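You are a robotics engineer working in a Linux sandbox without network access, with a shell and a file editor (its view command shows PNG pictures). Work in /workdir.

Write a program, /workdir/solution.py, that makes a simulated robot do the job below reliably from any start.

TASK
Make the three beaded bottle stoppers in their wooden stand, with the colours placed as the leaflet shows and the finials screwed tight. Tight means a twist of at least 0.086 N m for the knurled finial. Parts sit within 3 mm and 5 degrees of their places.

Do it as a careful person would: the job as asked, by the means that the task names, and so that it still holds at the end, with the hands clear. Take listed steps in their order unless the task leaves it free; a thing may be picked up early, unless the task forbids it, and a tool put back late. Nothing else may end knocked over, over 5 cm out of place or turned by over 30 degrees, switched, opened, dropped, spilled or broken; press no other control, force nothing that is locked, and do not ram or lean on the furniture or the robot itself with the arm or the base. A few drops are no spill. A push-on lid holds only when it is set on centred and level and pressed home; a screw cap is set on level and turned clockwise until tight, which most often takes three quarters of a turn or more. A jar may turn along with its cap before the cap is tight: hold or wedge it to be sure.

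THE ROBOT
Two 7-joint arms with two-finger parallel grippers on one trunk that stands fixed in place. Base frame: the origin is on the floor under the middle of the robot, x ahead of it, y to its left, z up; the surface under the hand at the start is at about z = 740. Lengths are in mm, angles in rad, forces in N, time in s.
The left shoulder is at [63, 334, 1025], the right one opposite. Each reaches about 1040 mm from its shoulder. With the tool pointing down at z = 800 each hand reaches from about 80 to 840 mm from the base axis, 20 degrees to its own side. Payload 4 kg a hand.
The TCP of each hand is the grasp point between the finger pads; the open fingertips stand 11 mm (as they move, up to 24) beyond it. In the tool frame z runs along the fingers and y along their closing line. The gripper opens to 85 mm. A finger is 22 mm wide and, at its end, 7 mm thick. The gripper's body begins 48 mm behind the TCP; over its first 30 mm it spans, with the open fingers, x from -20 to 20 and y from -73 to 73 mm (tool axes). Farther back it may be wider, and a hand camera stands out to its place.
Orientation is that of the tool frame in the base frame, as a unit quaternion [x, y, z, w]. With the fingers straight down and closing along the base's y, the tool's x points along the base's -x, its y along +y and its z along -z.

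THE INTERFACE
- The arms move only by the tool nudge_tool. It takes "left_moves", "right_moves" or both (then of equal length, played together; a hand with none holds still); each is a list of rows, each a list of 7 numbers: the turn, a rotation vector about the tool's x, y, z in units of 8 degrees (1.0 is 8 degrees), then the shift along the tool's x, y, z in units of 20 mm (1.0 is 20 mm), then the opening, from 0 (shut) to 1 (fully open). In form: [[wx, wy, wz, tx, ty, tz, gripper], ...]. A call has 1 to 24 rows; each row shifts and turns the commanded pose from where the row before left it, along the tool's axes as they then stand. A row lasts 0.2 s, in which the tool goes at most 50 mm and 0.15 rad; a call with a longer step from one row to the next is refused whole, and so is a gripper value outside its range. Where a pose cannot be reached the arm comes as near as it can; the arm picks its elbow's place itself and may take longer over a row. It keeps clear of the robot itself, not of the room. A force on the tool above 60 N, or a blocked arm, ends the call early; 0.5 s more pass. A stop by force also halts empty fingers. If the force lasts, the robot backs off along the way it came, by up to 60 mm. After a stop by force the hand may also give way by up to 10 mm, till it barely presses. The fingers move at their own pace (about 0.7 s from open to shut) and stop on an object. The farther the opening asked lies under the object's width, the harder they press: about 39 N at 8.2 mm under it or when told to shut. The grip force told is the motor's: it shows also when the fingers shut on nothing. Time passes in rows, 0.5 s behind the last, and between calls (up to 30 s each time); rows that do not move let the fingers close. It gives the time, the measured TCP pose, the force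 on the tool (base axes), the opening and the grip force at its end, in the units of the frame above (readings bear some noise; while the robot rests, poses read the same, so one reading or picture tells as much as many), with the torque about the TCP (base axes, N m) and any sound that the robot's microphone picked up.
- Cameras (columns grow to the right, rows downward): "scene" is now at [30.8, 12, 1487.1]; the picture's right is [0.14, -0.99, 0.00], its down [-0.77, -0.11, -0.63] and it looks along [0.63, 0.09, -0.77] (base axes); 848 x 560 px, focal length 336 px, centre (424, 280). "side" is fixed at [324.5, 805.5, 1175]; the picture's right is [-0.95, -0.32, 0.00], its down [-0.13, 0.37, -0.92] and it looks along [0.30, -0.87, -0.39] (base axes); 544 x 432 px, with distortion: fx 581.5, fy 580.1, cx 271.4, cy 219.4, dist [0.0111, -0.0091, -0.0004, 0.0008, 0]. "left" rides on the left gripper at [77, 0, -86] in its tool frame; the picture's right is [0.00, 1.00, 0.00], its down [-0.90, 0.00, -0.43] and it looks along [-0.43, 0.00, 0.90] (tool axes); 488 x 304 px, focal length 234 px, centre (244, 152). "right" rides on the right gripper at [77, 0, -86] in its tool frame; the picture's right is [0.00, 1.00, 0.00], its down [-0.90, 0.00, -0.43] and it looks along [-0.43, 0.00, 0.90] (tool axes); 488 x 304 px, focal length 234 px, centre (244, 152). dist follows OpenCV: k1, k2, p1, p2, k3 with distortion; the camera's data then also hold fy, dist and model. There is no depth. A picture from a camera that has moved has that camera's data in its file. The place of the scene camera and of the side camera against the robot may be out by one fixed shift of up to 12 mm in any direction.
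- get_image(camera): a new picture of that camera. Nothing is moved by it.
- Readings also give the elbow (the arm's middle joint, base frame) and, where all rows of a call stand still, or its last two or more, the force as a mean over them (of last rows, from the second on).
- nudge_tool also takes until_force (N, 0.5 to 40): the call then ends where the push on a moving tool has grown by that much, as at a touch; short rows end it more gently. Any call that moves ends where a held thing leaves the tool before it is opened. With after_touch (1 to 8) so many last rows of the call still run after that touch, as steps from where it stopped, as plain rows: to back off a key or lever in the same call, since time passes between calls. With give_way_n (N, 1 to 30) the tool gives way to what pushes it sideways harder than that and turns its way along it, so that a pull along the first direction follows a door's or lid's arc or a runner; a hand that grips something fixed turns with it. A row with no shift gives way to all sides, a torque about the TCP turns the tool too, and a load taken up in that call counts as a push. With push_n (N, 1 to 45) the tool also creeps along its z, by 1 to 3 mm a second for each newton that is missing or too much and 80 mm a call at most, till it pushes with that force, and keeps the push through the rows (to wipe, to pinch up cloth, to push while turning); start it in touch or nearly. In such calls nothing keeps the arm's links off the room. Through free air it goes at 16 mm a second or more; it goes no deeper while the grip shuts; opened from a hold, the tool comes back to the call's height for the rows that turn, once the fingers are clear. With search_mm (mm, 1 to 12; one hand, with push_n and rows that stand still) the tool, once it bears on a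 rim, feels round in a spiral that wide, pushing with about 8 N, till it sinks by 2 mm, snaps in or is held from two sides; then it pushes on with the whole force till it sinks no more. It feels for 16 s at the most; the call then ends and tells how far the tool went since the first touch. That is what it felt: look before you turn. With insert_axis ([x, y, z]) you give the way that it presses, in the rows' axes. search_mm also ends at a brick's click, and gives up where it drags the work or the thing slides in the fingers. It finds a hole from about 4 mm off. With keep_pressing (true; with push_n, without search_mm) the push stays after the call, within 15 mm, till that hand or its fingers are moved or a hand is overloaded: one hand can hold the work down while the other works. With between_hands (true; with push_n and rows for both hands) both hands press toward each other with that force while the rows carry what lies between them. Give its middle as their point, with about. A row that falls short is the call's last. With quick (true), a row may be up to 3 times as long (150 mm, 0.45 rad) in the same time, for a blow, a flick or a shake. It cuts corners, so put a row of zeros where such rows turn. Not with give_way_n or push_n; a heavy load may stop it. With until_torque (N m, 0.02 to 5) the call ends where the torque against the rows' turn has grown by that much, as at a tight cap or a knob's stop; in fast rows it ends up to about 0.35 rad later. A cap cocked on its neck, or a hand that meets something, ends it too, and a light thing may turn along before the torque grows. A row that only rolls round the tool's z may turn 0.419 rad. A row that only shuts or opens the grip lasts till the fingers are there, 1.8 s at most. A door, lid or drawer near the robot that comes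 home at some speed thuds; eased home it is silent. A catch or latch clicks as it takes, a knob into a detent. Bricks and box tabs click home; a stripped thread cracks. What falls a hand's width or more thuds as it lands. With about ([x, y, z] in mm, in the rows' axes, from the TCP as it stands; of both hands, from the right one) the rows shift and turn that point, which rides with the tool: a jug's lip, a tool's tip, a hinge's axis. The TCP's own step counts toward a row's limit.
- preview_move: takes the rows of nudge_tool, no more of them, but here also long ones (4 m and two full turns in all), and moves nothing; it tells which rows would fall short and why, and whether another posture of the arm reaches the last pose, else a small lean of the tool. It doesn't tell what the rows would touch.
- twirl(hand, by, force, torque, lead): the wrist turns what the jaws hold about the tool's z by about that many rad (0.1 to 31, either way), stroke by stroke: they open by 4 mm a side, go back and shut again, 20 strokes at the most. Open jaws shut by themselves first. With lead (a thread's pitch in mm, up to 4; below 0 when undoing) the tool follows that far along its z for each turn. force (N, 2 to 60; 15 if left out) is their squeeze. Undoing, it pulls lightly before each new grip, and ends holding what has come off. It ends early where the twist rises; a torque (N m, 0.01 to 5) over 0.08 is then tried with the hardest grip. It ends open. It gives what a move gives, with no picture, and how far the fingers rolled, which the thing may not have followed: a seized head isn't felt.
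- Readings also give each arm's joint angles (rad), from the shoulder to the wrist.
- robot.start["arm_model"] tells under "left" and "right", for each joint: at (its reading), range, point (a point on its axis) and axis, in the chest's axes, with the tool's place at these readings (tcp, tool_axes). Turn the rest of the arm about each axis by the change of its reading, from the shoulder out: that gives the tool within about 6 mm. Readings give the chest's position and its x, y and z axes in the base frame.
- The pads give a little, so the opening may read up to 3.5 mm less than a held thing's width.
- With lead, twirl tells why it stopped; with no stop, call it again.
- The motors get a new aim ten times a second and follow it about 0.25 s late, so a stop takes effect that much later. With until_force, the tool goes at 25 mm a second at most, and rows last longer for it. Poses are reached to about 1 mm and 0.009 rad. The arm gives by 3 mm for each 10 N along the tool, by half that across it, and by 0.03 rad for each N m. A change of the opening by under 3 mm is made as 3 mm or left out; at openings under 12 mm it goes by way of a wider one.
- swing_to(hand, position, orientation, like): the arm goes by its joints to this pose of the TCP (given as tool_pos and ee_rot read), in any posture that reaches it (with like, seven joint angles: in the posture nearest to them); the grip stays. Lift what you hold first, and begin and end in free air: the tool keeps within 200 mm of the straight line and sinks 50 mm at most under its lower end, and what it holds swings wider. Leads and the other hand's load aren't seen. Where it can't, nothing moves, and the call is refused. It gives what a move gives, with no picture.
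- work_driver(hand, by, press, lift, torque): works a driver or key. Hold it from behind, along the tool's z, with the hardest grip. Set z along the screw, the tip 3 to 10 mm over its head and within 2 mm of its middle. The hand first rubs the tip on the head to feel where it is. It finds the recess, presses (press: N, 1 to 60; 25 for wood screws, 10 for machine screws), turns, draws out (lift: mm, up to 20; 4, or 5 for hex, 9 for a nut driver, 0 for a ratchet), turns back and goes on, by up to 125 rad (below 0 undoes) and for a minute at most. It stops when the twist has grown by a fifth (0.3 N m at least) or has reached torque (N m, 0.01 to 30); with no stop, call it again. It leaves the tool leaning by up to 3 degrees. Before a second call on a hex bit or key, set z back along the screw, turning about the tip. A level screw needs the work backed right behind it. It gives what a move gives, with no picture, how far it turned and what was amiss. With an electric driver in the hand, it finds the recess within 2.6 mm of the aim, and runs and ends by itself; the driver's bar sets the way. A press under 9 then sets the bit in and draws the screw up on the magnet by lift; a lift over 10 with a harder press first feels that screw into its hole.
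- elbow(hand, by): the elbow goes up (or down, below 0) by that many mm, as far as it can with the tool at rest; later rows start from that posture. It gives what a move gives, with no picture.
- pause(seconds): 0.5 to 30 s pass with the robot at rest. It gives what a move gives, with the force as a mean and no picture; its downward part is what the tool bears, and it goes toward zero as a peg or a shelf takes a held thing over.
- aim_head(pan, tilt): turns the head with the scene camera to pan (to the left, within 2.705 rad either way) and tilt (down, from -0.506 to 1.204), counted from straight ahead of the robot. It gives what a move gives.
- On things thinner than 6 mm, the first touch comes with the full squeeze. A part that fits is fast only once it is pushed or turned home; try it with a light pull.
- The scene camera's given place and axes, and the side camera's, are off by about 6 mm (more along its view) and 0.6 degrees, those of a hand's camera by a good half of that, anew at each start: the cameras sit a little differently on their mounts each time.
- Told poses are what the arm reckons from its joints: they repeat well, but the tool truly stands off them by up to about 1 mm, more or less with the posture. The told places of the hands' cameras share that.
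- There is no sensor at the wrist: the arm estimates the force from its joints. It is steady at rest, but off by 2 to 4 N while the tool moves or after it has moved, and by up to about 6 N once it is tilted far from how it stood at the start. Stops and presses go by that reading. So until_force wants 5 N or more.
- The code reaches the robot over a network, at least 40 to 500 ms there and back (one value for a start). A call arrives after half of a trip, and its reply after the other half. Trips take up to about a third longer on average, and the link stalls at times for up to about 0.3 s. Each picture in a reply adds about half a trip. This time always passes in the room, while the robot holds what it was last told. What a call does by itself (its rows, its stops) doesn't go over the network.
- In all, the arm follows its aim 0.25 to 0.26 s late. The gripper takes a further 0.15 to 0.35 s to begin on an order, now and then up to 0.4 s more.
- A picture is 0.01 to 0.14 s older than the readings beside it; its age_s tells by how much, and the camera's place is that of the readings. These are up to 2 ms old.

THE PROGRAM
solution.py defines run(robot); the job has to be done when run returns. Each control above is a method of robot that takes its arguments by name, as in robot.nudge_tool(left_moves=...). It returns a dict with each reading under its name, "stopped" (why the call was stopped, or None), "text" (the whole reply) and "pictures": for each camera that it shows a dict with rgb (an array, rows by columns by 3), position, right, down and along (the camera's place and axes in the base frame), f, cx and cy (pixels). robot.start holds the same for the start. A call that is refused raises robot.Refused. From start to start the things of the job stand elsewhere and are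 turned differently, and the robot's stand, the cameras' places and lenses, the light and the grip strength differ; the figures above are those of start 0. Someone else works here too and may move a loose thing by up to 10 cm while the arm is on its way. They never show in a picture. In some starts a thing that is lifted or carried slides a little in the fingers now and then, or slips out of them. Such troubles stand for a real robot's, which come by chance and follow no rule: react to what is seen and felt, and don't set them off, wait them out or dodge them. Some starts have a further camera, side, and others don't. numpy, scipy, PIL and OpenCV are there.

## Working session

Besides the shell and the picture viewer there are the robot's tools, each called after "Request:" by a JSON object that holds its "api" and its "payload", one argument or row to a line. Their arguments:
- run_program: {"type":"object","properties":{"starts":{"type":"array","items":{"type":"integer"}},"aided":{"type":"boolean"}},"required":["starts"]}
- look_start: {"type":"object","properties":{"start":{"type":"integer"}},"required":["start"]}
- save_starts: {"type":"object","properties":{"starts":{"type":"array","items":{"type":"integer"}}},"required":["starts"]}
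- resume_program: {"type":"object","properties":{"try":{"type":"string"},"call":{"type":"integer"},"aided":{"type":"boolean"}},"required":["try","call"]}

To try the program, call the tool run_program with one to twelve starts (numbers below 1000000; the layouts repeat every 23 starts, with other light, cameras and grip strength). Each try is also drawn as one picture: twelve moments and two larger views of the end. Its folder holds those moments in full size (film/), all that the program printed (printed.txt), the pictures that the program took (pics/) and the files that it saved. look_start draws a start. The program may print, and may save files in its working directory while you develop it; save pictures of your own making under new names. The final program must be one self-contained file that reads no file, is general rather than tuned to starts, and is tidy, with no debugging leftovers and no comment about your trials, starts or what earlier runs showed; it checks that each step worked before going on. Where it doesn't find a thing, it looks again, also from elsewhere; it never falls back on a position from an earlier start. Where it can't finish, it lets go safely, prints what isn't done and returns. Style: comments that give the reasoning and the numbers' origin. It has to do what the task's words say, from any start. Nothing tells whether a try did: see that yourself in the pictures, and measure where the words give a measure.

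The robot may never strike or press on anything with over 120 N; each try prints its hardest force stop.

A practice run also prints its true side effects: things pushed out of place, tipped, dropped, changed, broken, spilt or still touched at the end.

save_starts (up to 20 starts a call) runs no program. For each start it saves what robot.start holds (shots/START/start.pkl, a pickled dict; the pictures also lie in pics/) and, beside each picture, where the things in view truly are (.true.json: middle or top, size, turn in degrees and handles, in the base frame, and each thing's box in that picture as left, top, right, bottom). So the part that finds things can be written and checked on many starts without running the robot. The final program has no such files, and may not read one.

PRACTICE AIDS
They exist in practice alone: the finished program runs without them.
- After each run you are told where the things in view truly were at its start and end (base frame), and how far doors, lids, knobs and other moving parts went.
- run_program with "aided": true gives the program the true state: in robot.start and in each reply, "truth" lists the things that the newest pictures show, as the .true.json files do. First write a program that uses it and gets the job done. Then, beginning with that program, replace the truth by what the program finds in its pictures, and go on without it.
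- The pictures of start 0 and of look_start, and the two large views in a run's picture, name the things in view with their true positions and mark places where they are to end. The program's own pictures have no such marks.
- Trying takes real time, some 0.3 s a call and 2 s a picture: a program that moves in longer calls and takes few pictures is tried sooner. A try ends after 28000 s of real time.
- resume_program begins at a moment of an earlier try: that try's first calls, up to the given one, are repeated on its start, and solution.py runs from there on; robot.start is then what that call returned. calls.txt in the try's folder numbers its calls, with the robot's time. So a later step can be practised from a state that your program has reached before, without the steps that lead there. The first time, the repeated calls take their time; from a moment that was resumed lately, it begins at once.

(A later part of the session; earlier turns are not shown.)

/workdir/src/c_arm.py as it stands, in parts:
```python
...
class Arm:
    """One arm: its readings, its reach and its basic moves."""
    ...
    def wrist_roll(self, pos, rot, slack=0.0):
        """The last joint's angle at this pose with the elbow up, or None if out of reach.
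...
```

```bash
cd /workdir && ls && wc -l src/* && cat src/a_head.py src/b_space.py
```

```text
e1.py
e2.py
e3.py
e4.py
e5.py
lib0.py
mont.py
pics
runs
shots
solution.py
src
start0
tru.py
tru2.py
v
  150 src/a_head.py
   99 src/b_space.py
  150 src/c_arm.py
  171 src/e_plan.py
   55 src/t_job.py
  625 total
"""Builds three beaded bottle stoppers in their stand, in the leaflet's order.

The hand cameras are first calibrated against the stand.  Every part is then
looked at closely just before it is gripped, stood upright or brought nearer
if it has to be, set in its place by touch, and checked there.
Lengths are in mm, angles in rad, forces in N.
"""
import itertools
from collections import namedtuple
from functools import lru_cache

import cv2
import numpy as np
from scipy.spatial.transform import Rotation

# ---------------------------------------------------------------- the kit
# Sizes as measured on the kit.  Fixtures are given in the stand's frame: origin
# in the middle of its top, x away from the robot, y to the left, z up.
STAND_HALF = (35.0, 100.0)
BOARD_HALF = (160.0, 310.0)
BOARD_Z, TABLE_Z = -54.0, -68.0
SOCKET_Y = (68.0, 0.0, -68.0)               # left to right, as on the leaflet
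SOCKET_CORNER = 15.3                        # from a socket's middle to a corner
RACK_XY = [(x, 165.0) for x in (-50.0, 20.0, 90.0)]
PEG_XY = [(x, y) for y in (240.0, -165.0) for x in (-50.0, 20.0, 90.0)]
PEG_FOOT = 6.0                              # a disc on its peg rides this high
ROD_TOP = 56.0                              # of a seated blank
# x from, x to, y from, y to, top: stand, rack and the four clips round the stand.
FIXTURES = [(-35, 35, -100, 100, 0), (-68, 108, 147, 183, -10),
            (-49, -35, 67, 93, -43), (-49, -35, -93, -67, -43),
            (-13, 13, 100, 114, -43), (-13, 13, -114, -100, -43)]
# The leaflet leans back from its foot behind the board up to the wall.
LEAFLET_FOOT, LEAFLET_SLOPE, LEAFLET_HALF, WALL_X = 178.0, 1.43, 212.0, 370.0
TABLE_FRONT, TABLE_HALF = -425.0, 600.0

# All parts are round about an axis.  outline: (radius, height) from the point
# that is gripped; width: what the jaws read on it; seat: that point's height
# over the stand's top when the part is home; depth: how far the fingertips may
# pass it without getting in the way there.
Kind = namedtuple("Kind", "name outline width seat depth")
BLANK = Kind("blank", ((4, -49), (9.5, -9), (13.9, -9), (13.9, 9), (2.7, 9), (2.7, 55)),
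             24.0, 1.0, -0.5)
DISC = Kind("disc", ((8.0, -6), (11.3, -4.6), (13.0, -2.3), (13.5, 0), (13.0, 2.3),
                     (11.3, 4.6), (8.0, 6)), 26.8, 16.0, 5.0)
SWIRL = Kind("swirl", ((4.0, -13), (9.5, -11), (13.3, -8), (15.7, -4.2), (16.5, 0),
                       (15.7, 4.2), (13.3, 8), (9.5, 11), (4.0, 13)), 32.8, 35.0, 9.0)
FINIAL = Kind("finial", ((10.4, -10), (10.4, 3), (9.3, 6), (6.8, 8.5), (3.0, 10)),
              20.8, 58.0, 7.5)

# ---------------------------------------------------------------- the robot
UP = np.array([0.0, 0.0, 1.0])
UPPER_ARM, FOREARM, HAND = 420.8, 314.5, 309.5      # link lengths, from arm_model
FULL_OPEN = 85.0


def unit(v):
    return v / np.linalg.norm(v)


def wrap(angle):
    return (angle + np.pi) % (2 * np.pi) - np.pi


def turn(rotvec):
    return Rotation.from_rotvec(rotvec).as_matrix()


def about_z(angle):
    c, s = np.cos(angle), np.sin(angle)
    return np.array([[c, -s, 0.0], [s, c, 0.0], [0.0, 0.0, 1.0]])


def heading(v):
    return np.arctan2(v[1], v[0])


def apart(a, b):
    """Distance between two points as seen from above."""
    return float(np.hypot(a[0] - b[0], a[1] - b[1]))


def tool_axes(yaw, pitch=0.0):
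    """Fingers down with the camera's side towards yaw; pitch swings them that way."""
    c, s = np.cos(pitch), np.sin(pitch)
    return about_z(yaw) @ np.array([[c, 0.0, s], [0.0, -1.0, 0.0], [s, 0.0, -c]])


def swing(a, b):
    """Rotation vector of the shortest turn from direction a to direction b."""
    axis = np.cross(a, b)
    size = np.linalg.norm(axis)
    return axis / size * np.arctan2(size, a @ b) if size > 1e-9 else np.zeros(3)


class Part:
    """A part of the kit and what is known of its pose."""

    def __init__(self, kind, pos, axis=UP, colour=None, spin=0.0):
        self.kind, self.colour = kind, colour
        self.pos, self.axis = np.array(pos, float), np.array(axis, float)
        self.spin = spin            # heading of a flat of an upright blank's hexagon
        self.socket = None          # set once it is home

    @property
    def name(self):
        return f"{self.colour} {self.kind.name}" if self.colour else self.kind.name

    @property
    def upright(self):
        return self.axis[2] > np.cos(np.radians(12))


def under(kind, axis):
    """How far a part with this axis reaches below its grip point."""
    across = np.sqrt(max(0.0, 1 - axis[2] ** 2))
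    return max(r * across - h * axis[2] for r, h in kind.outline)


def rings(kind, pos, axis, count=24):
    """Points on a part's surface, one ring for each point of its outline."""
    u = unit(np.cross(axis, UP if abs(axis[2]) < 0.9 else (1.0, 0.0, 0.0)))
    angles = np.arange(count)[:, None] * 2 * np.pi / count
    ring = np.cos(angles) * u + np.sin(angles) * np.cross(axis, u)
    r, h = np.array(kind.outline, float).T
    return pos + r[:, None, None] * ring + h[:, None, None] * axis


class Stand:
    """The stand's pose, which also places the board and all that is fixed to it."""

    def __init__(self, pos, yaw):
        self.pos, self.yaw = np.array(pos, float), float(yaw)

    def to_base(self, points):
        return np.asarray(points, float) @ about_z(self.yaw).T + self.pos

    def from_base(self, points):
        return (np.asarray(points, float) - self.pos) @ about_z(self.yaw)

    def socket(self, index, height=0.0):
        return self.to_base((0.0, SOCKET_Y[index], height))

    def floor(self, pos):
        """Height of the surface that a loose part at this place rests on."""
        x, y, _ = self.from_base(pos)
        tops = [top for x0, x1, y0, y1, top in FIXTURES[:2] if x0 < x < x1 and y0 < y < y1]
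        tops += [BOARD_Z + PEG_FOOT for peg in PEG_XY if apart(peg, (x, y)) < 4]
        on_board = abs(x) < BOARD_HALF[0] and abs(y) < BOARD_HALF[1]
        return self.pos[2] + max(tops + [BOARD_Z if on_board else TABLE_Z])


# ---------------------------------------------------------------- free space
def fingertip(opening):
    """How far the fingertips stand beyond the TCP: they swing on 57 mm links,
    from 11 mm when open to 24 mm when shut."""
    sine = opening / 2 / 57.15 - 0.094
    return 11.0 + 57.15 * (np.sqrt(1 - sine ** 2) - 0.763)


def finger_boxes(opening):
    """Pad, finger back and links on both sides: (x0, x1, y0, y1, z0, z1), tool frame."""
    y, tip = opening / 2, fingertip(opening)
    side = [(-11, 11, y, y + 7, tip - 38, tip), (-11, 11, y + 7, y + 15, tip - 50, tip - 10),
            (-20, 20, y + 1, y + 22, tip - 62, tip - 38), (-20, 20, y + 20, 73, -66, -44)]
    return side + [(x0, x1, -y1, -y0, z0, z1) for x0, x1, y0, y1, z0, z1 in side]


# Gripper body, wrist, cable box, hand camera and the module above it.
BODY_BOXES = [(-22, 22, -73, 73, -100, -48), (-42, 42, -42, 42, -340, -80),
              (-60, -38, -25, 25, -120, -80), (40, 100, -18, 18, -125, -76),
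              (0, 95, -50, 50, -168, -135)]


def box_skin(box, step):
    """Points about `step` apart on the faces of a box."""
    ticks = [np.linspace(a, b, int(abs(b - a) / step) + 2) for a, b in zip(box[::2], box[1::2])]
    grid = np.stack(np.meshgrid(*ticks, indexing="ij"), -1)
    inner = np.zeros(grid.shape[:3], bool)
    inner[1:-1, 1:-1, 1:-1] = True
    return grid[~inner]


@lru_cache(maxsize=None)
def hand_skin(opening):
    """The hand as two point sets: the fingers, which work close, and all the rest."""
    boxes = finger_boxes(opening)
    fingers = [box_skin(b, 5) for i, b in enumerate(boxes) if i % 4 < 2]
    rest = [box_skin(b, 12) for b in [b for i, b in enumerate(boxes) if i % 4 > 1] + BODY_BOXES]
    return np.vstack(fingers), np.vstack(rest)


class Terrain:
    """Everything on the table as a height map, one cell per mm in the stand's frame.

    Nothing overhangs, so a pose that is free can be reached straight from above.
    """
    CORNER, SIZE = np.array([-560, -700]), (1000, 1400)

    def __init__(self, stand, parts):
        self.stand, self.grown = stand, {}
        self.height = np.full(self.SIZE, TABLE_Z, np.float32)
        x, y = BOARD_HALF
        for x0, x1, y0, y1, top in [(-x, x, -y, y, BOARD_Z)] + FIXTURES:
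            self.raise_to([(x0, y0), (x0, y1), (x1, y1), (x1, y0)], top)
        circle = rings(DISC, np.zeros(3), UP)[3, :, :2] / 13.5
        for peg in PEG_XY:
            self.raise_to(peg + 10 * circle, BOARD_Z + PEG_FOOT)
            self.raise_to(peg + 3 * circle, BOARD_Z + PEG_FOOT + 9)
        xs = np.arange(self.SIZE[0])[:, None] + self.CORNER[0]
        ys = np.arange(self.SIZE[1])[None, :] + self.CORNER[1]
        leaflet = np.where(abs(ys) < LEAFLET_HALF, TABLE_Z + (xs - LEAFLET_FOOT) * LEAFLET_SLOPE, TABLE_Z)
        room = np.where((xs > WALL_X) | (ys > TABLE_HALF), 900, TABLE_Z)    # wall and shelf
        self.height = np.maximum(self.height, np.maximum(leaflet, room)).astype(np.float32)
        for part in parts:
            skin = stand.from_base(rings(part.kind, part.pos, part.axis))
            for band in zip(skin, skin[1:]):
                band = np.vstack(band)
                self.raise_to(band[:, :2], band[:, 2].max())

    def raise_to(self, points, top):
        cells = np.round(np.asarray(points) - self.CORNER).astype(np.int32).clip(0, np.array(self.SIZE) - 1)
        low, high = cells.min(0), cells.max(0) + 1
        inside = np.zeros(high - low, np.uint8)
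        cv2.fillConvexPoly(inside, cv2.convexHull(np.ascontiguousarray((cells - low)[:, ::-1])), 1)
        patch = self.height[low[0]:high[0], low[1]:high[1]]
        patch[inside > 0] = np.maximum(patch[inside > 0], top)

    def depth(self, points, margin):
        """How far each point lies under the map once that is widened by the margin."""
        if margin not in self.grown:
            disc = cv2.getStructuringElement(cv2.MORPH_ELLIPSE, (2 * margin + 1,) * 2)
            self.grown[margin] = cv2.dilate(self.height, disc)
        local = self.stand.from_base(points)
        cells = np.round(local[..., :2] - self.CORNER).astype(int).clip(0, np.array(self.SIZE) - 1)
        return self.grown[margin][cells[..., 0], cells[..., 1]] - local[..., 2]

    def lift(self, pos, rot, opening, margin):
        """How far the hand must rise from this pose to be free (below 0: it is).
        All but the fingers keeps 5 mm more, since its shape is known less well."""
        fingers, rest = hand_skin(round(opening))
        return max(self.depth(pos + fingers @ rot.T, margin).max(),
                   self.depth(pos + rest @ rot.T, margin + 5).max() + 5)

    def hides(self, eye, target):
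        """Whether something other than the target (20 mm round it) blocks the view."""
        line = target + np.linspace(0.0, 0.8, 40)[:, None] * (eye - target)
        beyond = np.linalg.norm((line - target)[:, :2], axis=1) > 20
        return bool((self.depth(line, 2)[beyond] > 0).any())
```

```bash
cd /workdir && cat src/c_arm.py src/t_job.py
```

```text
# ---------------------------------------------------------------- the arms
class Trouble(Exception):
    """A step did not go as planned; the caller looks again and starts it anew."""


class Arm:
    """One arm: its readings, its reach and its basic moves."""

    def __init__(self, robot, readings, name):
        self.robot, self.readings, self.name = robot, readings, name
        self.side = 1 if name == "left" else -1
        model = robot.start["arm_model"][name]
        self.shoulder = np.add(robot.start["chest position"], model["point"][1])
        self.asked = self.opening       # the opening that rows keep
        self.load = None                # points of the held part, tool frame
        self.mount = np.zeros(7)        # correction of the hand camera, see View
        self.parked = False

    @property
    def pos(self):
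        return np.array(self.readings[self.name + "_tool_pos"], float)

    @property
    def rot(self):
        return Rotation.from_quat(self.readings[self.name + "_ee_rot"]).as_matrix()

    @property
    def opening(self):
        return float(self.readings[self.name + "_opening"])

    def call(self, tool, **arguments):
        reply = getattr(self.robot, tool)(**arguments)
        self.readings.update({k: v for k, v in reply.items() if k.startswith(("left_", "right_"))})
        return reply

    def wrist_roll(self, pos, rot, slack=0.0):
        """The last joint's angle at this pose with the elbow up, or None if out of reach.
        The limits stay off the stretched arm, the straight wrist and the joints' ends."""
        wrist = pos - HAND * rot[:, 2] - self.shoulder
        span = np.linalg.norm(wrist)
        if not 330 - 300 * slack < span < 722 + 50 * slack:
            return None
        along = wrist / span
        normal = unit(np.array([-along[1], along[0], 0.0]))
        foot = (UPPER_ARM ** 2 - FOREARM ** 2 + span ** 2) / (2 * span)
        elbow = foot * along + np.sqrt(UPPER_ARM ** 2 - foot ** 2) * np.cross(along, normal)
        forearm = (wrist - elbow) / FOREARM
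        hinge = unit(np.cross(forearm, rot[:, 2]))
        roll = np.arctan2(-hinge @ rot[:, 0], -hinge @ rot[:, 1])
        bend = np.arccos(forearm @ rot[:, 2])
        fits = 0.35 - slack < bend < 1.85 + slack and hinge @ normal > -0.2 - slack
        return roll if fits and abs(roll) < 2.65 + 2 * slack else None

    def lean_and_yaw(self, pos, rot):
        """An orientation as a lean from straight down after a turn about the vertical.
        The yaw is wound as the wrist is, so paths never cross its dead angle."""
        lean = swing(-UP, rot[:, 2])
        yaw = heading((turn(-lean) @ rot)[:, 0])
        middle = heading(pos - HAND * rot[:, 2] - self.shoulder)
        middle += self.wrist_roll(pos, rot, 0.2) or 0.0
        return lean, middle + wrap(yaw - middle)

    def line(self, start, end, step):
        """Poses along a straight move, one per row (0.13 rad stays under a row's limit)."""
        (lean0, yaw0), (lean1, yaw1) = self.lean_and_yaw(*start), self.lean_and_yaw(*end)
        angle = np.hypot(np.linalg.norm(lean1 - lean0), yaw1 - yaw0)
        count = int(max(np.linalg.norm(end[0] - start[0]) / step, angle / 0.125)) + 1
        return [(start[0] + s * (end[0] - start[0]),
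                 turn(lean0 + s * (lean1 - lean0)) @ tool_axes(yaw0 + s * (yaw1 - yaw0)))
                for s in np.linspace(0, 1, count + 1)]

    def play(self, rows, **options):
        """Runs rows of (turn, shift) in the tool's axes; tells whether they were cut short."""
        self.parked = False
        grip = min(1.0, self.asked / FULL_OPEN)
        rows = [[*map(float, w / np.radians(8)), *map(float, t / 20), grip] for w, t in rows]
        for i in range(0, len(rows), 24):
            reply = self.call("nudge_tool", **{self.name + "_moves": rows[i:i + 24]}, **options)
            if self.load is not None and self.opening < 3:
                self.load = None
                raise Trouble("the part left the fingers")
            if reply["stopped"]:
                return True
        return False

    def move(self, pos, rot, step=40.0):
        poses = self.line((self.pos, self.rot), (pos, rot), step)
        rows = [(Rotation.from_matrix(r0.T @ r1).as_rotvec(), r0.T @ (p1 - p0))
                for (p0, r0), (p1, r1) in zip(poses, poses[1:])]
        if self.play(rows) or np.linalg.norm(self.pos - pos) > 8:
            raise Trouble(f"the {self.name} arm did not get where it was sent")

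    def settle(self, pos, rot, within=0.6):
        """A move ends up to 1 mm off; a few corrections bring it closer."""
        for _ in range(5):
            self.move(pos, rot, 15.0)
            if apart(self.pos, pos) < within:
                return

    def rise(self, by, step=15.0):
        count = int(abs(by) / step) + 1
        self.play([(np.zeros(3), self.rot.T @ UP * by / count)] * count)

    def lower(self, to, force=7.0, step=3.0):
        """Goes straight down to a height; tells whether a touch ended the move."""
        way = self.pos[2] - to
        count = int(abs(way) / step) + 1
        return self.play([(np.zeros(3), self.rot.T @ -UP * way / count)] * count, until_force=force)

    def feel_in(self):
        """From a touch on a rim, spirals until the part sinks in."""
        self.play([(np.zeros(3), np.zeros(3))] * 2, push_n=6, search_mm=4,
                  insert_axis=[float(v) for v in self.rot.T @ -UP])

    def grip(self, opening):
        self.asked, self.load = opening, None
        self.play([(np.zeros(3), np.zeros(3))])

    def travel(self, pos, rot, terrain):
        """Up, across and down, just high enough to clear everything by 12 mm."""
        opening = self.asked if self.load is None else self.opening
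        start = self.pos, self.rot
        path = self.line(start, (pos, rot), 10.0)
        lifts = [terrain.lift(p, r, opening, 8) for p, r in path]
        if self.load is not None:
            lifts = [max(lift, terrain.depth(p + self.load @ r.T, 8).max())
                     for lift, (p, r) in zip(lifts, path)]
        step = 45.0 if self.load is None else 30.0
        if max(lifts) > -12:
            level = max(p[2] + lift + 12 for lift, (p, _) in zip(lifts, path))
            if start[0][2] < level - 1:
                self.rise(level - start[0][2])
            if pos[2] < level - 1:
                self.move(np.array([pos[0], pos[1], level]), rot, step)
                step = 20.0
        self.move(pos, rot, step)

    def park_pose(self):
        """Beside the board, out of the other arm's way and of the head's view."""
        return np.array([330.0, 400.0 * self.side, 1060.0]), tool_axes(0.0)

    def unwind(self):
        """Swings by the joints to the park pose, elbow up and the wrist mid-range."""
        pos, rot = self.park_pose()
        self.call("swing_to", hand=self.name, position=pos.tolist(),
                  orientation=Rotation.from_matrix(rot).as_quat().tolist(),
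                  like=[-0.24, -0.05, 0.0, 1.85, 0.0, 1.35, 0.0])
        self.parked = True

import pickle, time
KINDS={'blank':BLANK,'disc':DISC,'swirl':SWIRL,'finial':FINIAL}
class Job:
    def __init__(s,robot):
        s.robot=robot; rd=dict(robot.start)
        s.arms=[Arm(robot,rd,'left'),Arm(robot,rd,'right')]
        s.log=[]; s.truth=list(robot.start['truth'])
    def pic(s,arm,tag,cam=None):
        r=s.robot.get_image(camera=cam or arm.name); p=r['pictures'][cam or arm.name]
        s.truth=r['truth']
        s.log.append(dict(tag=tag,arm=arm.name,pic=dict(p),pos=arm.pos,rot=arm.rot,opening=arm.opening,truth=r['truth']))
    def terrain(s,skip=None): return Terrain(s.stand,[p for p in s.parts if p is not skip])
    def use(s,arm):
        for o in s.arms:
            if o is not arm and not o.parked:
                o.travel(*o.park_pose(),s.terrain()); o.parked=True
    def look(s,arm,target,n,dist,tag,skip=None):
        s.use(arm); arm.asked=85.
        ter=s.terrain(); opts=viewpoints(arm,target,ter,dist); taken=[]
        for i in range(n):
            o=next_view(opts,taken); taken.append(o[3])
            arm.travel(o[1],o[2],ter); s.pic(arm,tag)
    def run(s):
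        t0=time.time()
        for a in s.arms:
            a.unwind(); print(a.pos,s.arms[0].readings[a.name+'_joint angles'])
        a=s.arms[0]; a.call('aim_head',pan=0,tilt=0.9); s.pic(a,'scene','scene')
        T={(t['name'],tuple(t['centre'])):t for t in s.truth+s.robot.start['truth']}.values()
        st=[t for t in T if t['name']=='stopper stand'][0]
        print([t for t in T if 'leaflet' in t['name']],st['centre'])
        s.stand=Stand(np.add(st['centre'],(0,0,27)),0.)
        s.parts=[]
        for t in T:
            for k in KINDS:
                if k in t['name']:
                    s.parts.append(Part(KINDS[k],np.add(t['centre'],(0,0,-3*(k=='blank'))),colour=t['name'].split()[0] if 'bead' in t['name'] else None))
        for a in s.arms:
            s.look(a,s.stand.pos,5,110,'calib')
            s.use(a)
            for x,y in ([(-60,40),(90,40),(90,220),(-60,220)] if a.side>0 else [(-60,-110),(90,-110),(120,-310),(-60,-310)]):
                rot=tool_axes(0.,0.445); eye=s.stand.to_base((x,y,250)); pos=eye-rot@(77,0,-86)
                if a.wrist_roll(pos,rot) is None: print('survey out of reach',x,y); continue
                a.travel(pos,rot,s.terrain()); s.pic(a,'survey')
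            s.pic(a,'scene2','scene') if 0 else None
            opts=viewpoints(a,s.stand.to_base((224,0,0)),s.terrain(),130)
            if opts:
                o=max(opts,key=lambda o:3*o[3]@(-.82,0,.57)-o[0]); print('leaflet',o[0],o[3]); a.travel(o[1],o[2],s.terrain()); s.pic(a,'leaflet')
            for p in s.parts:
                if (p.pos[1]>20)==(a.side>0):
                    s.look(a,p.pos,4 if p.kind is FINIAL else 2,45 if p.kind is not BLANK else 80,'look '+p.name+str(p.pos))
        print('real',time.time()-t0)
def run(robot):
    j=Job(robot)
    try: j.run()
    finally: pickle.dump(j.log,open('log.pkl','wb'))
```

```bash
cd /workdir && cat src/e_plan.py; cat runs/012_start4/printed.txt | tail -30; cat runs/012_start4/calls.txt | tail -8 | cut -c1-400
```

```text
# ---------------------------------------------------------------- planning
# One transfer by one arm.  hold is the part's grip point in the tool frame.
Move = namedtuple("Move", "arm grasp_pos grasp_rot hold width spread place_pos place_rot")
YAWS = np.radians(np.arange(0, 360, 15))
TIP_GAP = 2.0       # left under the fingertips, twice the arm's own error


def grasps(arm, part, terrain, pitches, by_ends=False):
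    """The free grasps of a part as (cost, TCP, orientation, hold, width, spread), best first.

    The jaws close across the part's axis, or along it if by_ends, and always
    level, so the hand may pitch about that line to gain reach.
    """
    kind = part.kind
    if abs(part.axis[2]) < np.cos(np.radians(12)):
        yaws = heading(part.axis) + np.pi * np.array([0, 1]) + by_ends * np.pi / 2
    elif kind is BLANK:
        yaws = part.spin + np.pi / 2 + np.arange(6) * np.pi / 3
    else:
        yaws = YAWS
    width = kind.outline[-1][1] - kind.outline[0][1] if by_ends else kind.width
    room = part.pos[2] - terrain.stand.floor(part.pos) - TIP_GAP
    found = []
    for yaw, pitch in itertools.product(yaws, np.radians(pitches)):
        # The fingertips' lower corner (11 mm off their middle) must stay off the floor:
        # grip less deep, and below 4 mm of depth nearer to that corner.
        rot, sine, cosine = tool_axes(yaw, pitch), abs(np.sin(pitch)), np.cos(pitch)
        limit = kind.depth if part.upright else 8.0
        depth = min(limit, max(4.0, (room - 11 * sine) / cosine))
        aside = max(0.0, 11 - (room - depth * cosine) / sine) if sine > 0.01 else 0.0
        hold = np.array([-np.sign(pitch) * aside, 0.0, fingertip(width) - depth])
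        pos = part.pos - rot @ hold
        rolls = [arm.wrist_roll(pos + rise * UP, rot) for rise in (0, 60)]
        if None in rolls or aside > 7:
            continue
        # A wide opening with room round it forgives most; in a tight spot take less.
        for cost, (spread, margin) in enumerate(((18, 8), (14, 4), (9, 2))):
            if max(terrain.lift(pos, rot, width + s, margin) for s in (0, spread)) < 0:
                found.append((cost + 3 * abs(pitch) + 0.25 * abs(rolls[0]), pos, rot, hold, width, spread))
                break
    return sorted(found, key=lambda g: g[0])


def righting(part, rot, goal):
    """The turn about the closing line that brings the part's axis nearest to goal."""
    line = rot[:, 1]
    axis = part.axis - line * (part.axis @ line)
    return turn(swing(unit(axis), goal))


def placings(arm, grasp, rot, point, spins, terrain, drop):
    """Free release poses as (cost, TCP, orientation) that set the held part at point,
    or at most `drop` over it where the fingers would meet something first."""
    _, _, _, hold, width, _ = grasp
    found = []
    for spin in spins:
        place_rot = about_z(spin) @ rot
        pos = point - place_rot @ hold
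        rolls = [arm.wrist_roll(pos + rise * UP, place_rot) for rise in (0, 75)]
        if None in rolls:
            continue
        lift = max(terrain.lift(pos, place_rot, width + s, 3) for s in (0, 12)) + 1
        if lift < drop:
            cost = 0.3 * abs(rolls[0]) + 0.1 * abs(wrap(spin)) + 0.1 * max(lift, 0)
            found.append((cost, pos + max(lift, 0) * UP, place_rot))
    return sorted(found, key=lambda p: p[0])


def plan_fitting(arms, part, socket, terrain):
    """The best single move from where the part is to its seat, or None."""
    stand, kind = terrain.stand, part.kind
    if kind is BLANK and not part.upright:
        pitches = (-35, -45, 35, 45)        # it cannot be stood up, so it is turned on the way
    elif not part.upright:
        return None
    else:
        pitches = (0,) if kind is FINIAL else (0, 10, 18, 26, -10, -18)     # twirl needs a plumb hand
    best = None
    for arm in arms:
        for grasp in grasps(arm, part, terrain, pitches):
            if best and grasp[0] > best[0]:
                break
            rot = righting(part, grasp[2], UP) @ grasp[2]
            if rot[2, 2] > -0.5:
                continue
            spins = YAWS
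            if kind is BLANK:               # the gripped flats go along the socket's
                spins = stand.yaw - heading(rot[:, 1]) + np.arange(6) * np.pi / 3
            drop = 18 if kind is BLANK else 8
            for cost, pos, place_rot in placings(arm, grasp, rot, stand.socket(socket, kind.seat),
                                                 spins, terrain, drop)[:1]:
                if not best or grasp[0] + cost < best[0]:
                    best = grasp[0] + cost, Move(arm, *grasp[1:], pos, place_rot)


def free_spots(arms, terrain):
    """Level, open places on the table before the board that both arms reach with ease."""
    stand, spots = terrain.stand, []
    around = rings(DISC, np.zeros(3), UP).reshape(-1, 3) * (3.5, 3.5, 0)
    for x, y in itertools.product((-235, -275), range(-240, 241, 40)):
        spot = stand.to_base((x, y, TABLE_Z))
        spans = [apart(spot, arm.shoulder) for arm in arms]
        if max(spans) < 670 and terrain.depth(spot + around, 13).max() < 1:
            spots.append((max(spans) - x, spot))
    return [spot for _, spot in sorted(spots, key=lambda s: s[0])]


def plan_staging(arms, part, terrain):
    """A move to a free spot that brings the part a step nearer to being fitted, or None.

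    The hand can pitch through little more than a right angle over the table, so an
    upside-down finial is first laid on its side.  What cannot be turned where it
    lies is first brought near as it is.
    """
    tries = []                              # (pitches, by its ends, where its axis is to point)
    if part.axis[2] < -0.5:
        tries.append(((-35, 45, -42, 55), False, "level"))
    elif not part.upright and part.kind is not BLANK:
        tries.append(((-35, 45, -42, -28, 55, 35), False, "up"))
    tries.append(((0, 10, 18, 26, 34, -10, -18), False, "as it is"))
    if abs(part.axis[2]) < 0.5 and part.kind is not BLANK:
        tries.append(((0, 10, 18, 26, 34, -10, -18), True, "as it is"))
    spots = free_spots(arms, terrain)[:6]
    for pitches, by_ends, aim in tries:
        options = [(g[0] + 0.5 * pitches.index(round(np.degrees(np.arcsin(g[2][2, 0])))), arm, g)
                   for arm in arms for g in grasps(arm, part, terrain, pitches, by_ends)]
        for _, arm, grasp in sorted(options, key=lambda o: o[0])[:12]:
            change = np.eye(3)
            if aim == "up":
                change = righting(part, grasp[2], UP)
            elif aim == "level":
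                change = righting(part, grasp[2], -unit(grasp[2][:, 2] * (1, 1, 0)))
            axis = change @ part.axis
            if (change @ grasp[2])[2, 2] > -0.4:
                continue
            for spot in spots:
                point = spot + under(part.kind, axis) * UP
                for _, pos, rot in placings(arm, grasp, change @ grasp[2], point, YAWS, terrain, 9):
                    # What stays on its side must lie so that it can be stood up from there.
                    after = rot @ grasp[2].T @ part.axis
                    if abs(after[2]) > 0.5 or any(
                            abs(wrap(heading(after) - heading(point - a.shoulder))) < 1.9 for a in arms):
                        return Move(arm, *grasp[1:], pos, rot)
    return None


def viewpoints(arm, target, terrain, distance):
    """Free poses as (cost, TCP, orientation, line of sight) with the target on the
    hand's axis; the hand leans outwards where it has to for reach."""
    outward = heading(target - arm.shoulder)
    found = []
    for lean, yaw in itertools.product(np.radians((0, 14, 28, 40)), outward + np.radians(range(-140, 141, 20))):
        rot = tool_axes(outward, lean) @ tool_axes(outward).T @ tool_axes(yaw)
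        pos = target - distance * rot[:, 2]
        rise = max(0.0, terrain.lift(pos, rot, FULL_OPEN, 8) + 12)
        pos = pos - rise * rot[:, 2] / np.cos(lean)
        eye = pos + rot @ (77, 0, -86)
        if (rise < 150 and arm.wrist_roll(pos, rot) is not None and not terrain.hides(eye, target)
                and terrain.lift(pos, rot, FULL_OPEN, 8) < -8):
            found.append((rise / 60 + lean + 0.1 * abs(yaw - outward), pos, rot, unit(eye - target)))
    return found


def next_view(options, taken):
    """The viewpoint that is close and differs most from the lines of sight so far."""
    def merit(option):
        return 3 * min([np.linalg.norm(option[3] - sight) for sight in taken] + [0.8]) - option[0]
    return max(options, key=merit)

[ 330.2  400.  1059.9] [-0.037, -0.066, 0.204, 1.878, 0.016, 1.333, 0.236]
[ 330.5 -399.7 1060.3] [-0.12, -0.066, 0.129, 1.878, 0.007, 1.33, 0.246]
[] [663.0, 40.0, 781.0]
leaflet 0.7330382858376184 [-0.70294074  0.02151785  0.71092285]
Traceback (most recent call last):
  File "solution.py", line 624, in run
    try: j.run()
         ~~~~~^^
  File "solution.py", line 617, in run
    o=max(opts,key=lambda o:3*o[3]@(-.82,0,.57)-o[0]); print('leaflet',o[0],o[3]); a.travel(o[1],o[2],s.terrain()); s.pic(a,'leaflet')
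                                                                                   ~~~~~~~~^^^^^^^^^^^^^^^^^^^^^^^
  File "solution.py", line 386, in travel
    self.move(pos, rot, step)
    ~~~~~~~~~^^^^^^^^^^^^^^^^
  File "solution.py", line 341, in move
    raise Trouble(f"the {self.name} arm did not get where it was sent")
<run_path>.Trouble: the left arm did not get where it was sent
20 57.5 s nudge_tool
21 57.6 s get_image
22 59.2 s nudge_tool
23 59.3 s get_image
24 61.0 s nudge_tool
25 61.1 s get_image
26 67.4 s nudge_tool
27 69.3 s nudge_tool
```

```bash
cd /workdir && python - <<'E'
import re
s=open('src/t_job.py').read()
s=s.replace("class Job:","""_call=Arm.call
def call(self,tool,**a):
    r=_call(self,tool,**a)
    if DEBUG: print(tool,self.name,len(a.get(self.name+'_moves',[])),r.get('stopped'),self.pos,np.round(self.readings[self.name+'_joint angles'],2),self.wrist_roll(self.pos,self.rot,.3), r['text'][:0])
    return r
DEBUG=True
Arm.call=call
class Job:""",1)
s=s.replace("print('leaflet',o[0],o[3]);","print('leaflet',o[0],o[1],o[2],o[3],a.wrist_roll(o[1],o[2]));")
open('src/t_job.py','w').write(s)
E
cat src/a_head.py src/b_space.py src/c_arm.py src/e_plan.py src/t_job.py > solution.py
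```

```text
(no output)
```

Request:
{"api": "run_program", "payload": {
  "starts": [4],
  "aided": true
}}

```text
start 4: the program crashed; ended at 71 s after 27 calls; force stops 0; side effects: none; picture: runs/013_start4/film.png
truly, at the start (base frame, mm): stopper blank middle [753.0, 205.0, 810.0], turned -90.0 degrees; white disc bead middle [613.0, 280.0, 766.0], turned -90.0 degrees; blue swirl bead middle [738.0, 142.0, 767.0], turned 69.0 degrees; stopper blank middle [683.0, 205.0, 810.0], turned -90.0 degrees; yellow disc bead middle [753.0, 280.0, 766.0], turned -90.0 degrees; green swirl bead middle [540.0, -130.0, 767.0], turned 81.0 degrees; stopper blank middle [613.0, 205.0, 810.0], turned -90.0 degrees; purple disc bead middle [683.0, 280.0, 766.0], turned -90.0 degrees; orange swirl bead middle [658.0, -157.0, 767.0], turned 101.0 degrees; knurled finial middle [867.0, -241.0, 751.0], turned -74.0 degrees; knurled finial middle [655.0, -207.0, 764.0], turned 29.0 degrees; knurled finial middle [547.0, -233.0, 764.0], turned 138.0 degrees; stopper stand middle [663.0, 40.0, 781.0], turned -90.0 degrees; stopper board middle [663.0, 40.0, 769.0], turned -90.0 degrees
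truly, at the end (base frame, mm): stopper blank middle [753.0, 205.0, 810.0], turned -90.0 degrees; white disc bead middle [613.0, 280.0, 766.0], turned -90.0 degrees; blue swirl bead middle [738.0, 142.0, 767.0], turned 69.0 degrees; stopper blank middle [683.0, 205.0, 810.0], turned -90.0 degrees; yellow disc bead middle [753.0, 280.0, 766.0], turned -90.0 degrees; green swirl bead middle [540.0, -130.0, 767.0], turned 81.0 degrees; stopper blank middle [613.0, 205.0, 810.0], turned -90.0 degrees; purple disc bead middle [683.0, 280.0, 766.0], turned -90.0 degrees; orange swirl bead middle [658.0, -157.0, 767.0], turned 101.0 degrees; knurled finial middle [867.0, -241.0, 751.0], turned -74.0 degrees; knurled finial middle [655.0, -207.0, 764.0], turned 29.0 degrees; knurled finial middle [547.0, -233.0, 764.0], turned 138.0 degrees; stopper leaflet middle [936.0, 40.0, 873.0], turned -90.0 degrees; stopper stand middle [663.0, 40.0, 781.0], turned -90.0 degrees; stopper board middle [663.0, 40.0, 769.0], turned -90.0 degrees
91 
nudge_tool left 10 None [641.7  50.1 915.3] [ 1.01  1.28  1.75  1.23 -1.49  1.67 -3.06] 2.5066465687375006 
nudge_tool left 24 None [649.4  46.8 917.3] [ 0.93  1.24  1.66  1.04 -1.4   1.7  -0.18] -0.7809656911801706 
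nudge_tool left 24 None [657.7  42.9 918.2] [ 0.83  1.2   1.49  0.84 -1.26  1.72  2.68] 2.205377954166602 
nudge_tool left 16 None [661.9  41.5 917.3] [ 0.17  1.31 -1.68  0.68  1.5   1.82  3.06] -2.810067046703864 
nudge_tool left 17 None [662.8  39.8 917.7] [ 0.2   1.3  -1.61  0.6   1.45  1.82  1.02] 1.390486696578848 
nudge_tool left 20 None [663.   39.7 918.2] [ 0.19  1.27 -1.52  0.61  1.35  1.78 -1.41] -1.044694103842494 
nudge_tool left 6 None [570.1  80.5 947.3] [-0.14  1.1  -1.61  1.66  1.54  1.55 -1.53] -0.882419627285714 
nudge_tool left 4 None [720.3  79.5 946.2] [-0.04  1.2  -1.53  1.12  1.61  1.49 -1.09] -0.5763019240272254 
nudge_tool left 5 None [720.6 258.7 946.8] [-0.45  1.2  -1.63  1.36  1.58  1.43 -0.95] -0.21005156295905475 
nudge_tool left 4 None [571.  260.9 947.2] [-0.64  1.11 -1.74  1.88  1.51  1.45 -1.31] -0.32093641696289177 
leaflet 0.7330382858376184 [829.51437605  60.49934157 922.78318707] [[-0.8529833  -0.27727462  0.44219711]
 [-0.378261    0.91216958 -0.15768724]
 [-0.35963608 -0.3017705  -0.88294759]] [-0.70294074  0.02151785  0.71092285] 2.443460952792061
nudge_tool left 24 None [792.5  88.7 926.3] [ 0.51  0.91  0.47  0.98 -0.49  0.85 -3.06] 2.9421554655610813 
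nudge_tool left 4 None [810.1  75.5 923.9] [ 0.73  1.25  1.54  0.88 -1.53  1.32 -3.06] 2.6981224134909114 
Traceback (most recent call last):
  File "solution.py", line 631, in run
    try: j.run()
         ~~~~~^^
  File "solution.py", line 624, in run
    o=max(opts,key=lambda o:3*o[3]@(-.82,0,.57)-o[0]); print('leaflet',o[0],o[1],o[2],o[3],a.wrist_roll(o[1],o[2])); a.travel(o[1],o[2],s.terrain()); s.pic(a,'leaflet')
                                                                                                                     ~~~~~~~~^^^^^^^^^^^^^^^^^^^^^^^
  File "solution.py", line 386, in travel
    self.move(pos, rot, step)
    ~~~~~~~~~^^^^^^^^^^^^^^^^
  File "solution.py", line 341, in move
    raise Trouble(f"the {self.name} arm did not get where it was sent")
<run_path>.Trouble: the left arm did not get where it was sent
```

```bash
cd /workdir && cat runs/013_start4/printed.txt | head -20; python - <<'E'
import pickle,numpy as np
s=pickle.load(open('shots/4/start.pkl','rb'))
np.set_printoptions(precision=3,suppress=True)
for n in ('left','right'):
    m=s['arm_model'][n]
    for k,v in m.items(): print(n,k,np.array(v).tolist())
E
```

```text
swing_to left 0 None [ 330.2  400.  1059.9] [-0.04 -0.07  0.2   1.88  0.02  1.33  0.24] 0.23285736219138925 
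[ 330.2  400.  1059.9] [-0.037, -0.066, 0.204, 1.878, 0.016, 1.333, 0.236]
swing_to right 0 None [ 330.5 -399.7 1060.3] [-0.12 -0.07  0.13  1.88  0.01  1.33  0.25] -0.23637085048821313 
[ 330.5 -399.7 1060.3] [-0.12, -0.066, 0.129, 1.878, 0.007, 1.33, 0.246]
aim_head left 0 None [ 330.3  399.9 1060.1] [-0.04 -0.07  0.2   1.88  0.02  1.33  0.24] 0.2324287150311621 
[] [663.0, 40.0, 781.0]
nudge_tool left 12 None [662.7  40.  919. ] [ 0.44  1.   -0.01  0.65  0.01  1.49  0.  ] 0.0004190012329595936 
nudge_tool left 24 None [646.5  47.9 916.7] [ 0.7   0.83  0.57  1.12 -0.48  1.14 -2.66] -2.956966708804291 
nudge_tool left 10 None [641.7  50.1 915.3] [ 1.01  1.28  1.75  1.23 -1.49  1.67 -3.06] 2.5066465687375006 
nudge_tool left 24 None [649.4  46.8 917.3] [ 0.93  1.24  1.66  1.04 -1.4   1.7  -0.18] -0.7809656911801706 
nudge_tool left 24 None [657.7  42.9 918.2] [ 0.83  1.2   1.49  0.84 -1.26  1.72  2.68] 2.205377954166602 
nudge_tool left 16 None [661.9  41.5 917.3] [ 0.17  1.31 -1.68  0.68  1.5   1.82  3.06] -2.810067046703864 
nudge_tool left 17 None [662.8  39.8 917.7] [ 0.2   1.3  -1.61  0.6   1.45  1.82  1.02] 1.390486696578848 
nudge_tool left 20 None [663.   39.7 918.2] [ 0.19  1.27 -1.52  0.61  1.35  1.78 -1.41] -1.044694103842494 
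nudge_tool left 6 None [570.1  80.5 947.3] [-0.14  1.1  -1.61  1.66  1.54  1.55 -1.53] -0.882419627285714 
nudge_tool left 4 None [720.3  79.5 946.2] [-0.04  1.2  -1.53  1.12  1.61  1.49 -1.09] -0.5763019240272254 
nudge_tool left 5 None [720.6 258.7 946.8] [-0.45  1.2  -1.63  1.36  1.58  1.43 -0.95] -0.21005156295905475 
nudge_tool left 4 None [571.  260.9 947.2] [-0.64  1.11 -1.74  1.88  1.51  1.45 -1.31] -0.32093641696289177 
leaflet 0.7330382858376184 [829.51437605  60.49934157 922.78318707] [[-0.8529833  -0.27727462  0.44219711]
 [-0.378261    0.91216958 -0.15768724]
left at [-0.19478, 0.26337, -0.42848, 1.42454, 0.10577, 1.4762, 2.91138]
left range [[-3.05433, 3.05433], [-2.19911, 2.19911], [-3.05433, 3.05433], [0.03491, 2.53073], [-3.05433, 3.05433], [-2.04204, 2.04204], [-3.05433, 3.05433]]
left point [[60.0, 330.0, -128.4], [59.0, 335.3, 0.0], [111.5, 352.1, 203.1], [163.8, 356.5, 406.9], [364.4, 302.9, 388.1], [467.0, 278.6, 378.2], [467.0, 277.9, 210.8]]
left axis [[0.0, 0.0, -1.0], [-0.1936, 0.9811, 0.0], [0.2554, 0.0504, 0.9655], [0.2175, 0.97, -0.1082], [0.9692, -0.2278, -0.0936], [0.2285, 0.9735, -0.0031], [0.0002, -0.0033, -1.0]]
left slides [False, False, False, False, False, False, False]
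left tcp [467.1, 277.4, 68.7]
left tool_axes [[-1.0, 0.0003, -0.0002], [0.0003, 1.0, -0.0033], [0.0002, -0.0033, -1.0]]
right at [0.24103, 0.36861, -0.44541, 1.28491, 0.15586, 1.52193, 2.47366]
right range [[-3.05433, 3.05433], [-2.19911, 2.19911], [-3.05433, 3.05433], [0.03491, 2.53073], [-3.05433, 3.05433], [-2.04204, 2.04204], [-3.05433, 3.05433]]
right point [[60.0, -330.0, -128.4], [61.3, -335.2, 0.0], [136.4, -323.3, 196.2], [206.2, -300.2, 393.5], [365.8, -166.4, 384.3], [448.8, -100.7, 379.1], [448.6, -100.6, 211.6]]
right axis [[0.0, 0.0, 1.0], [-0.2388, 0.9711, 0.0], [-0.35, -0.086, -0.9328], [-0.6057, 0.7804, 0.1552], [-0.7843, -0.6184, 0.0489], [-0.6192, 0.7853, 0.0002], [0.0003, -0.0001, 1.0]]
right slides [False, False, False, False, False, False, False]
right tcp [448.6, -100.6, 69.6]
right tool_axes [[-1.0, 0.0002, 0.0003], [0.0002, 1.0, 0.0001], [-0.0003, 0.0001, -1.0]]
```

```bash
cd /workdir && sed -i 's/middle += self.wrist_roll(pos, rot, 0.2) or 0.0/middle -= self.wrist_roll(pos, rot, 0.2) or 0.0/' src/c_arm.py && cat src/a_head.py src/b_space.py src/c_arm.py src/e_plan.py src/t_job.py > solution.py
```

```text
(no output)
```

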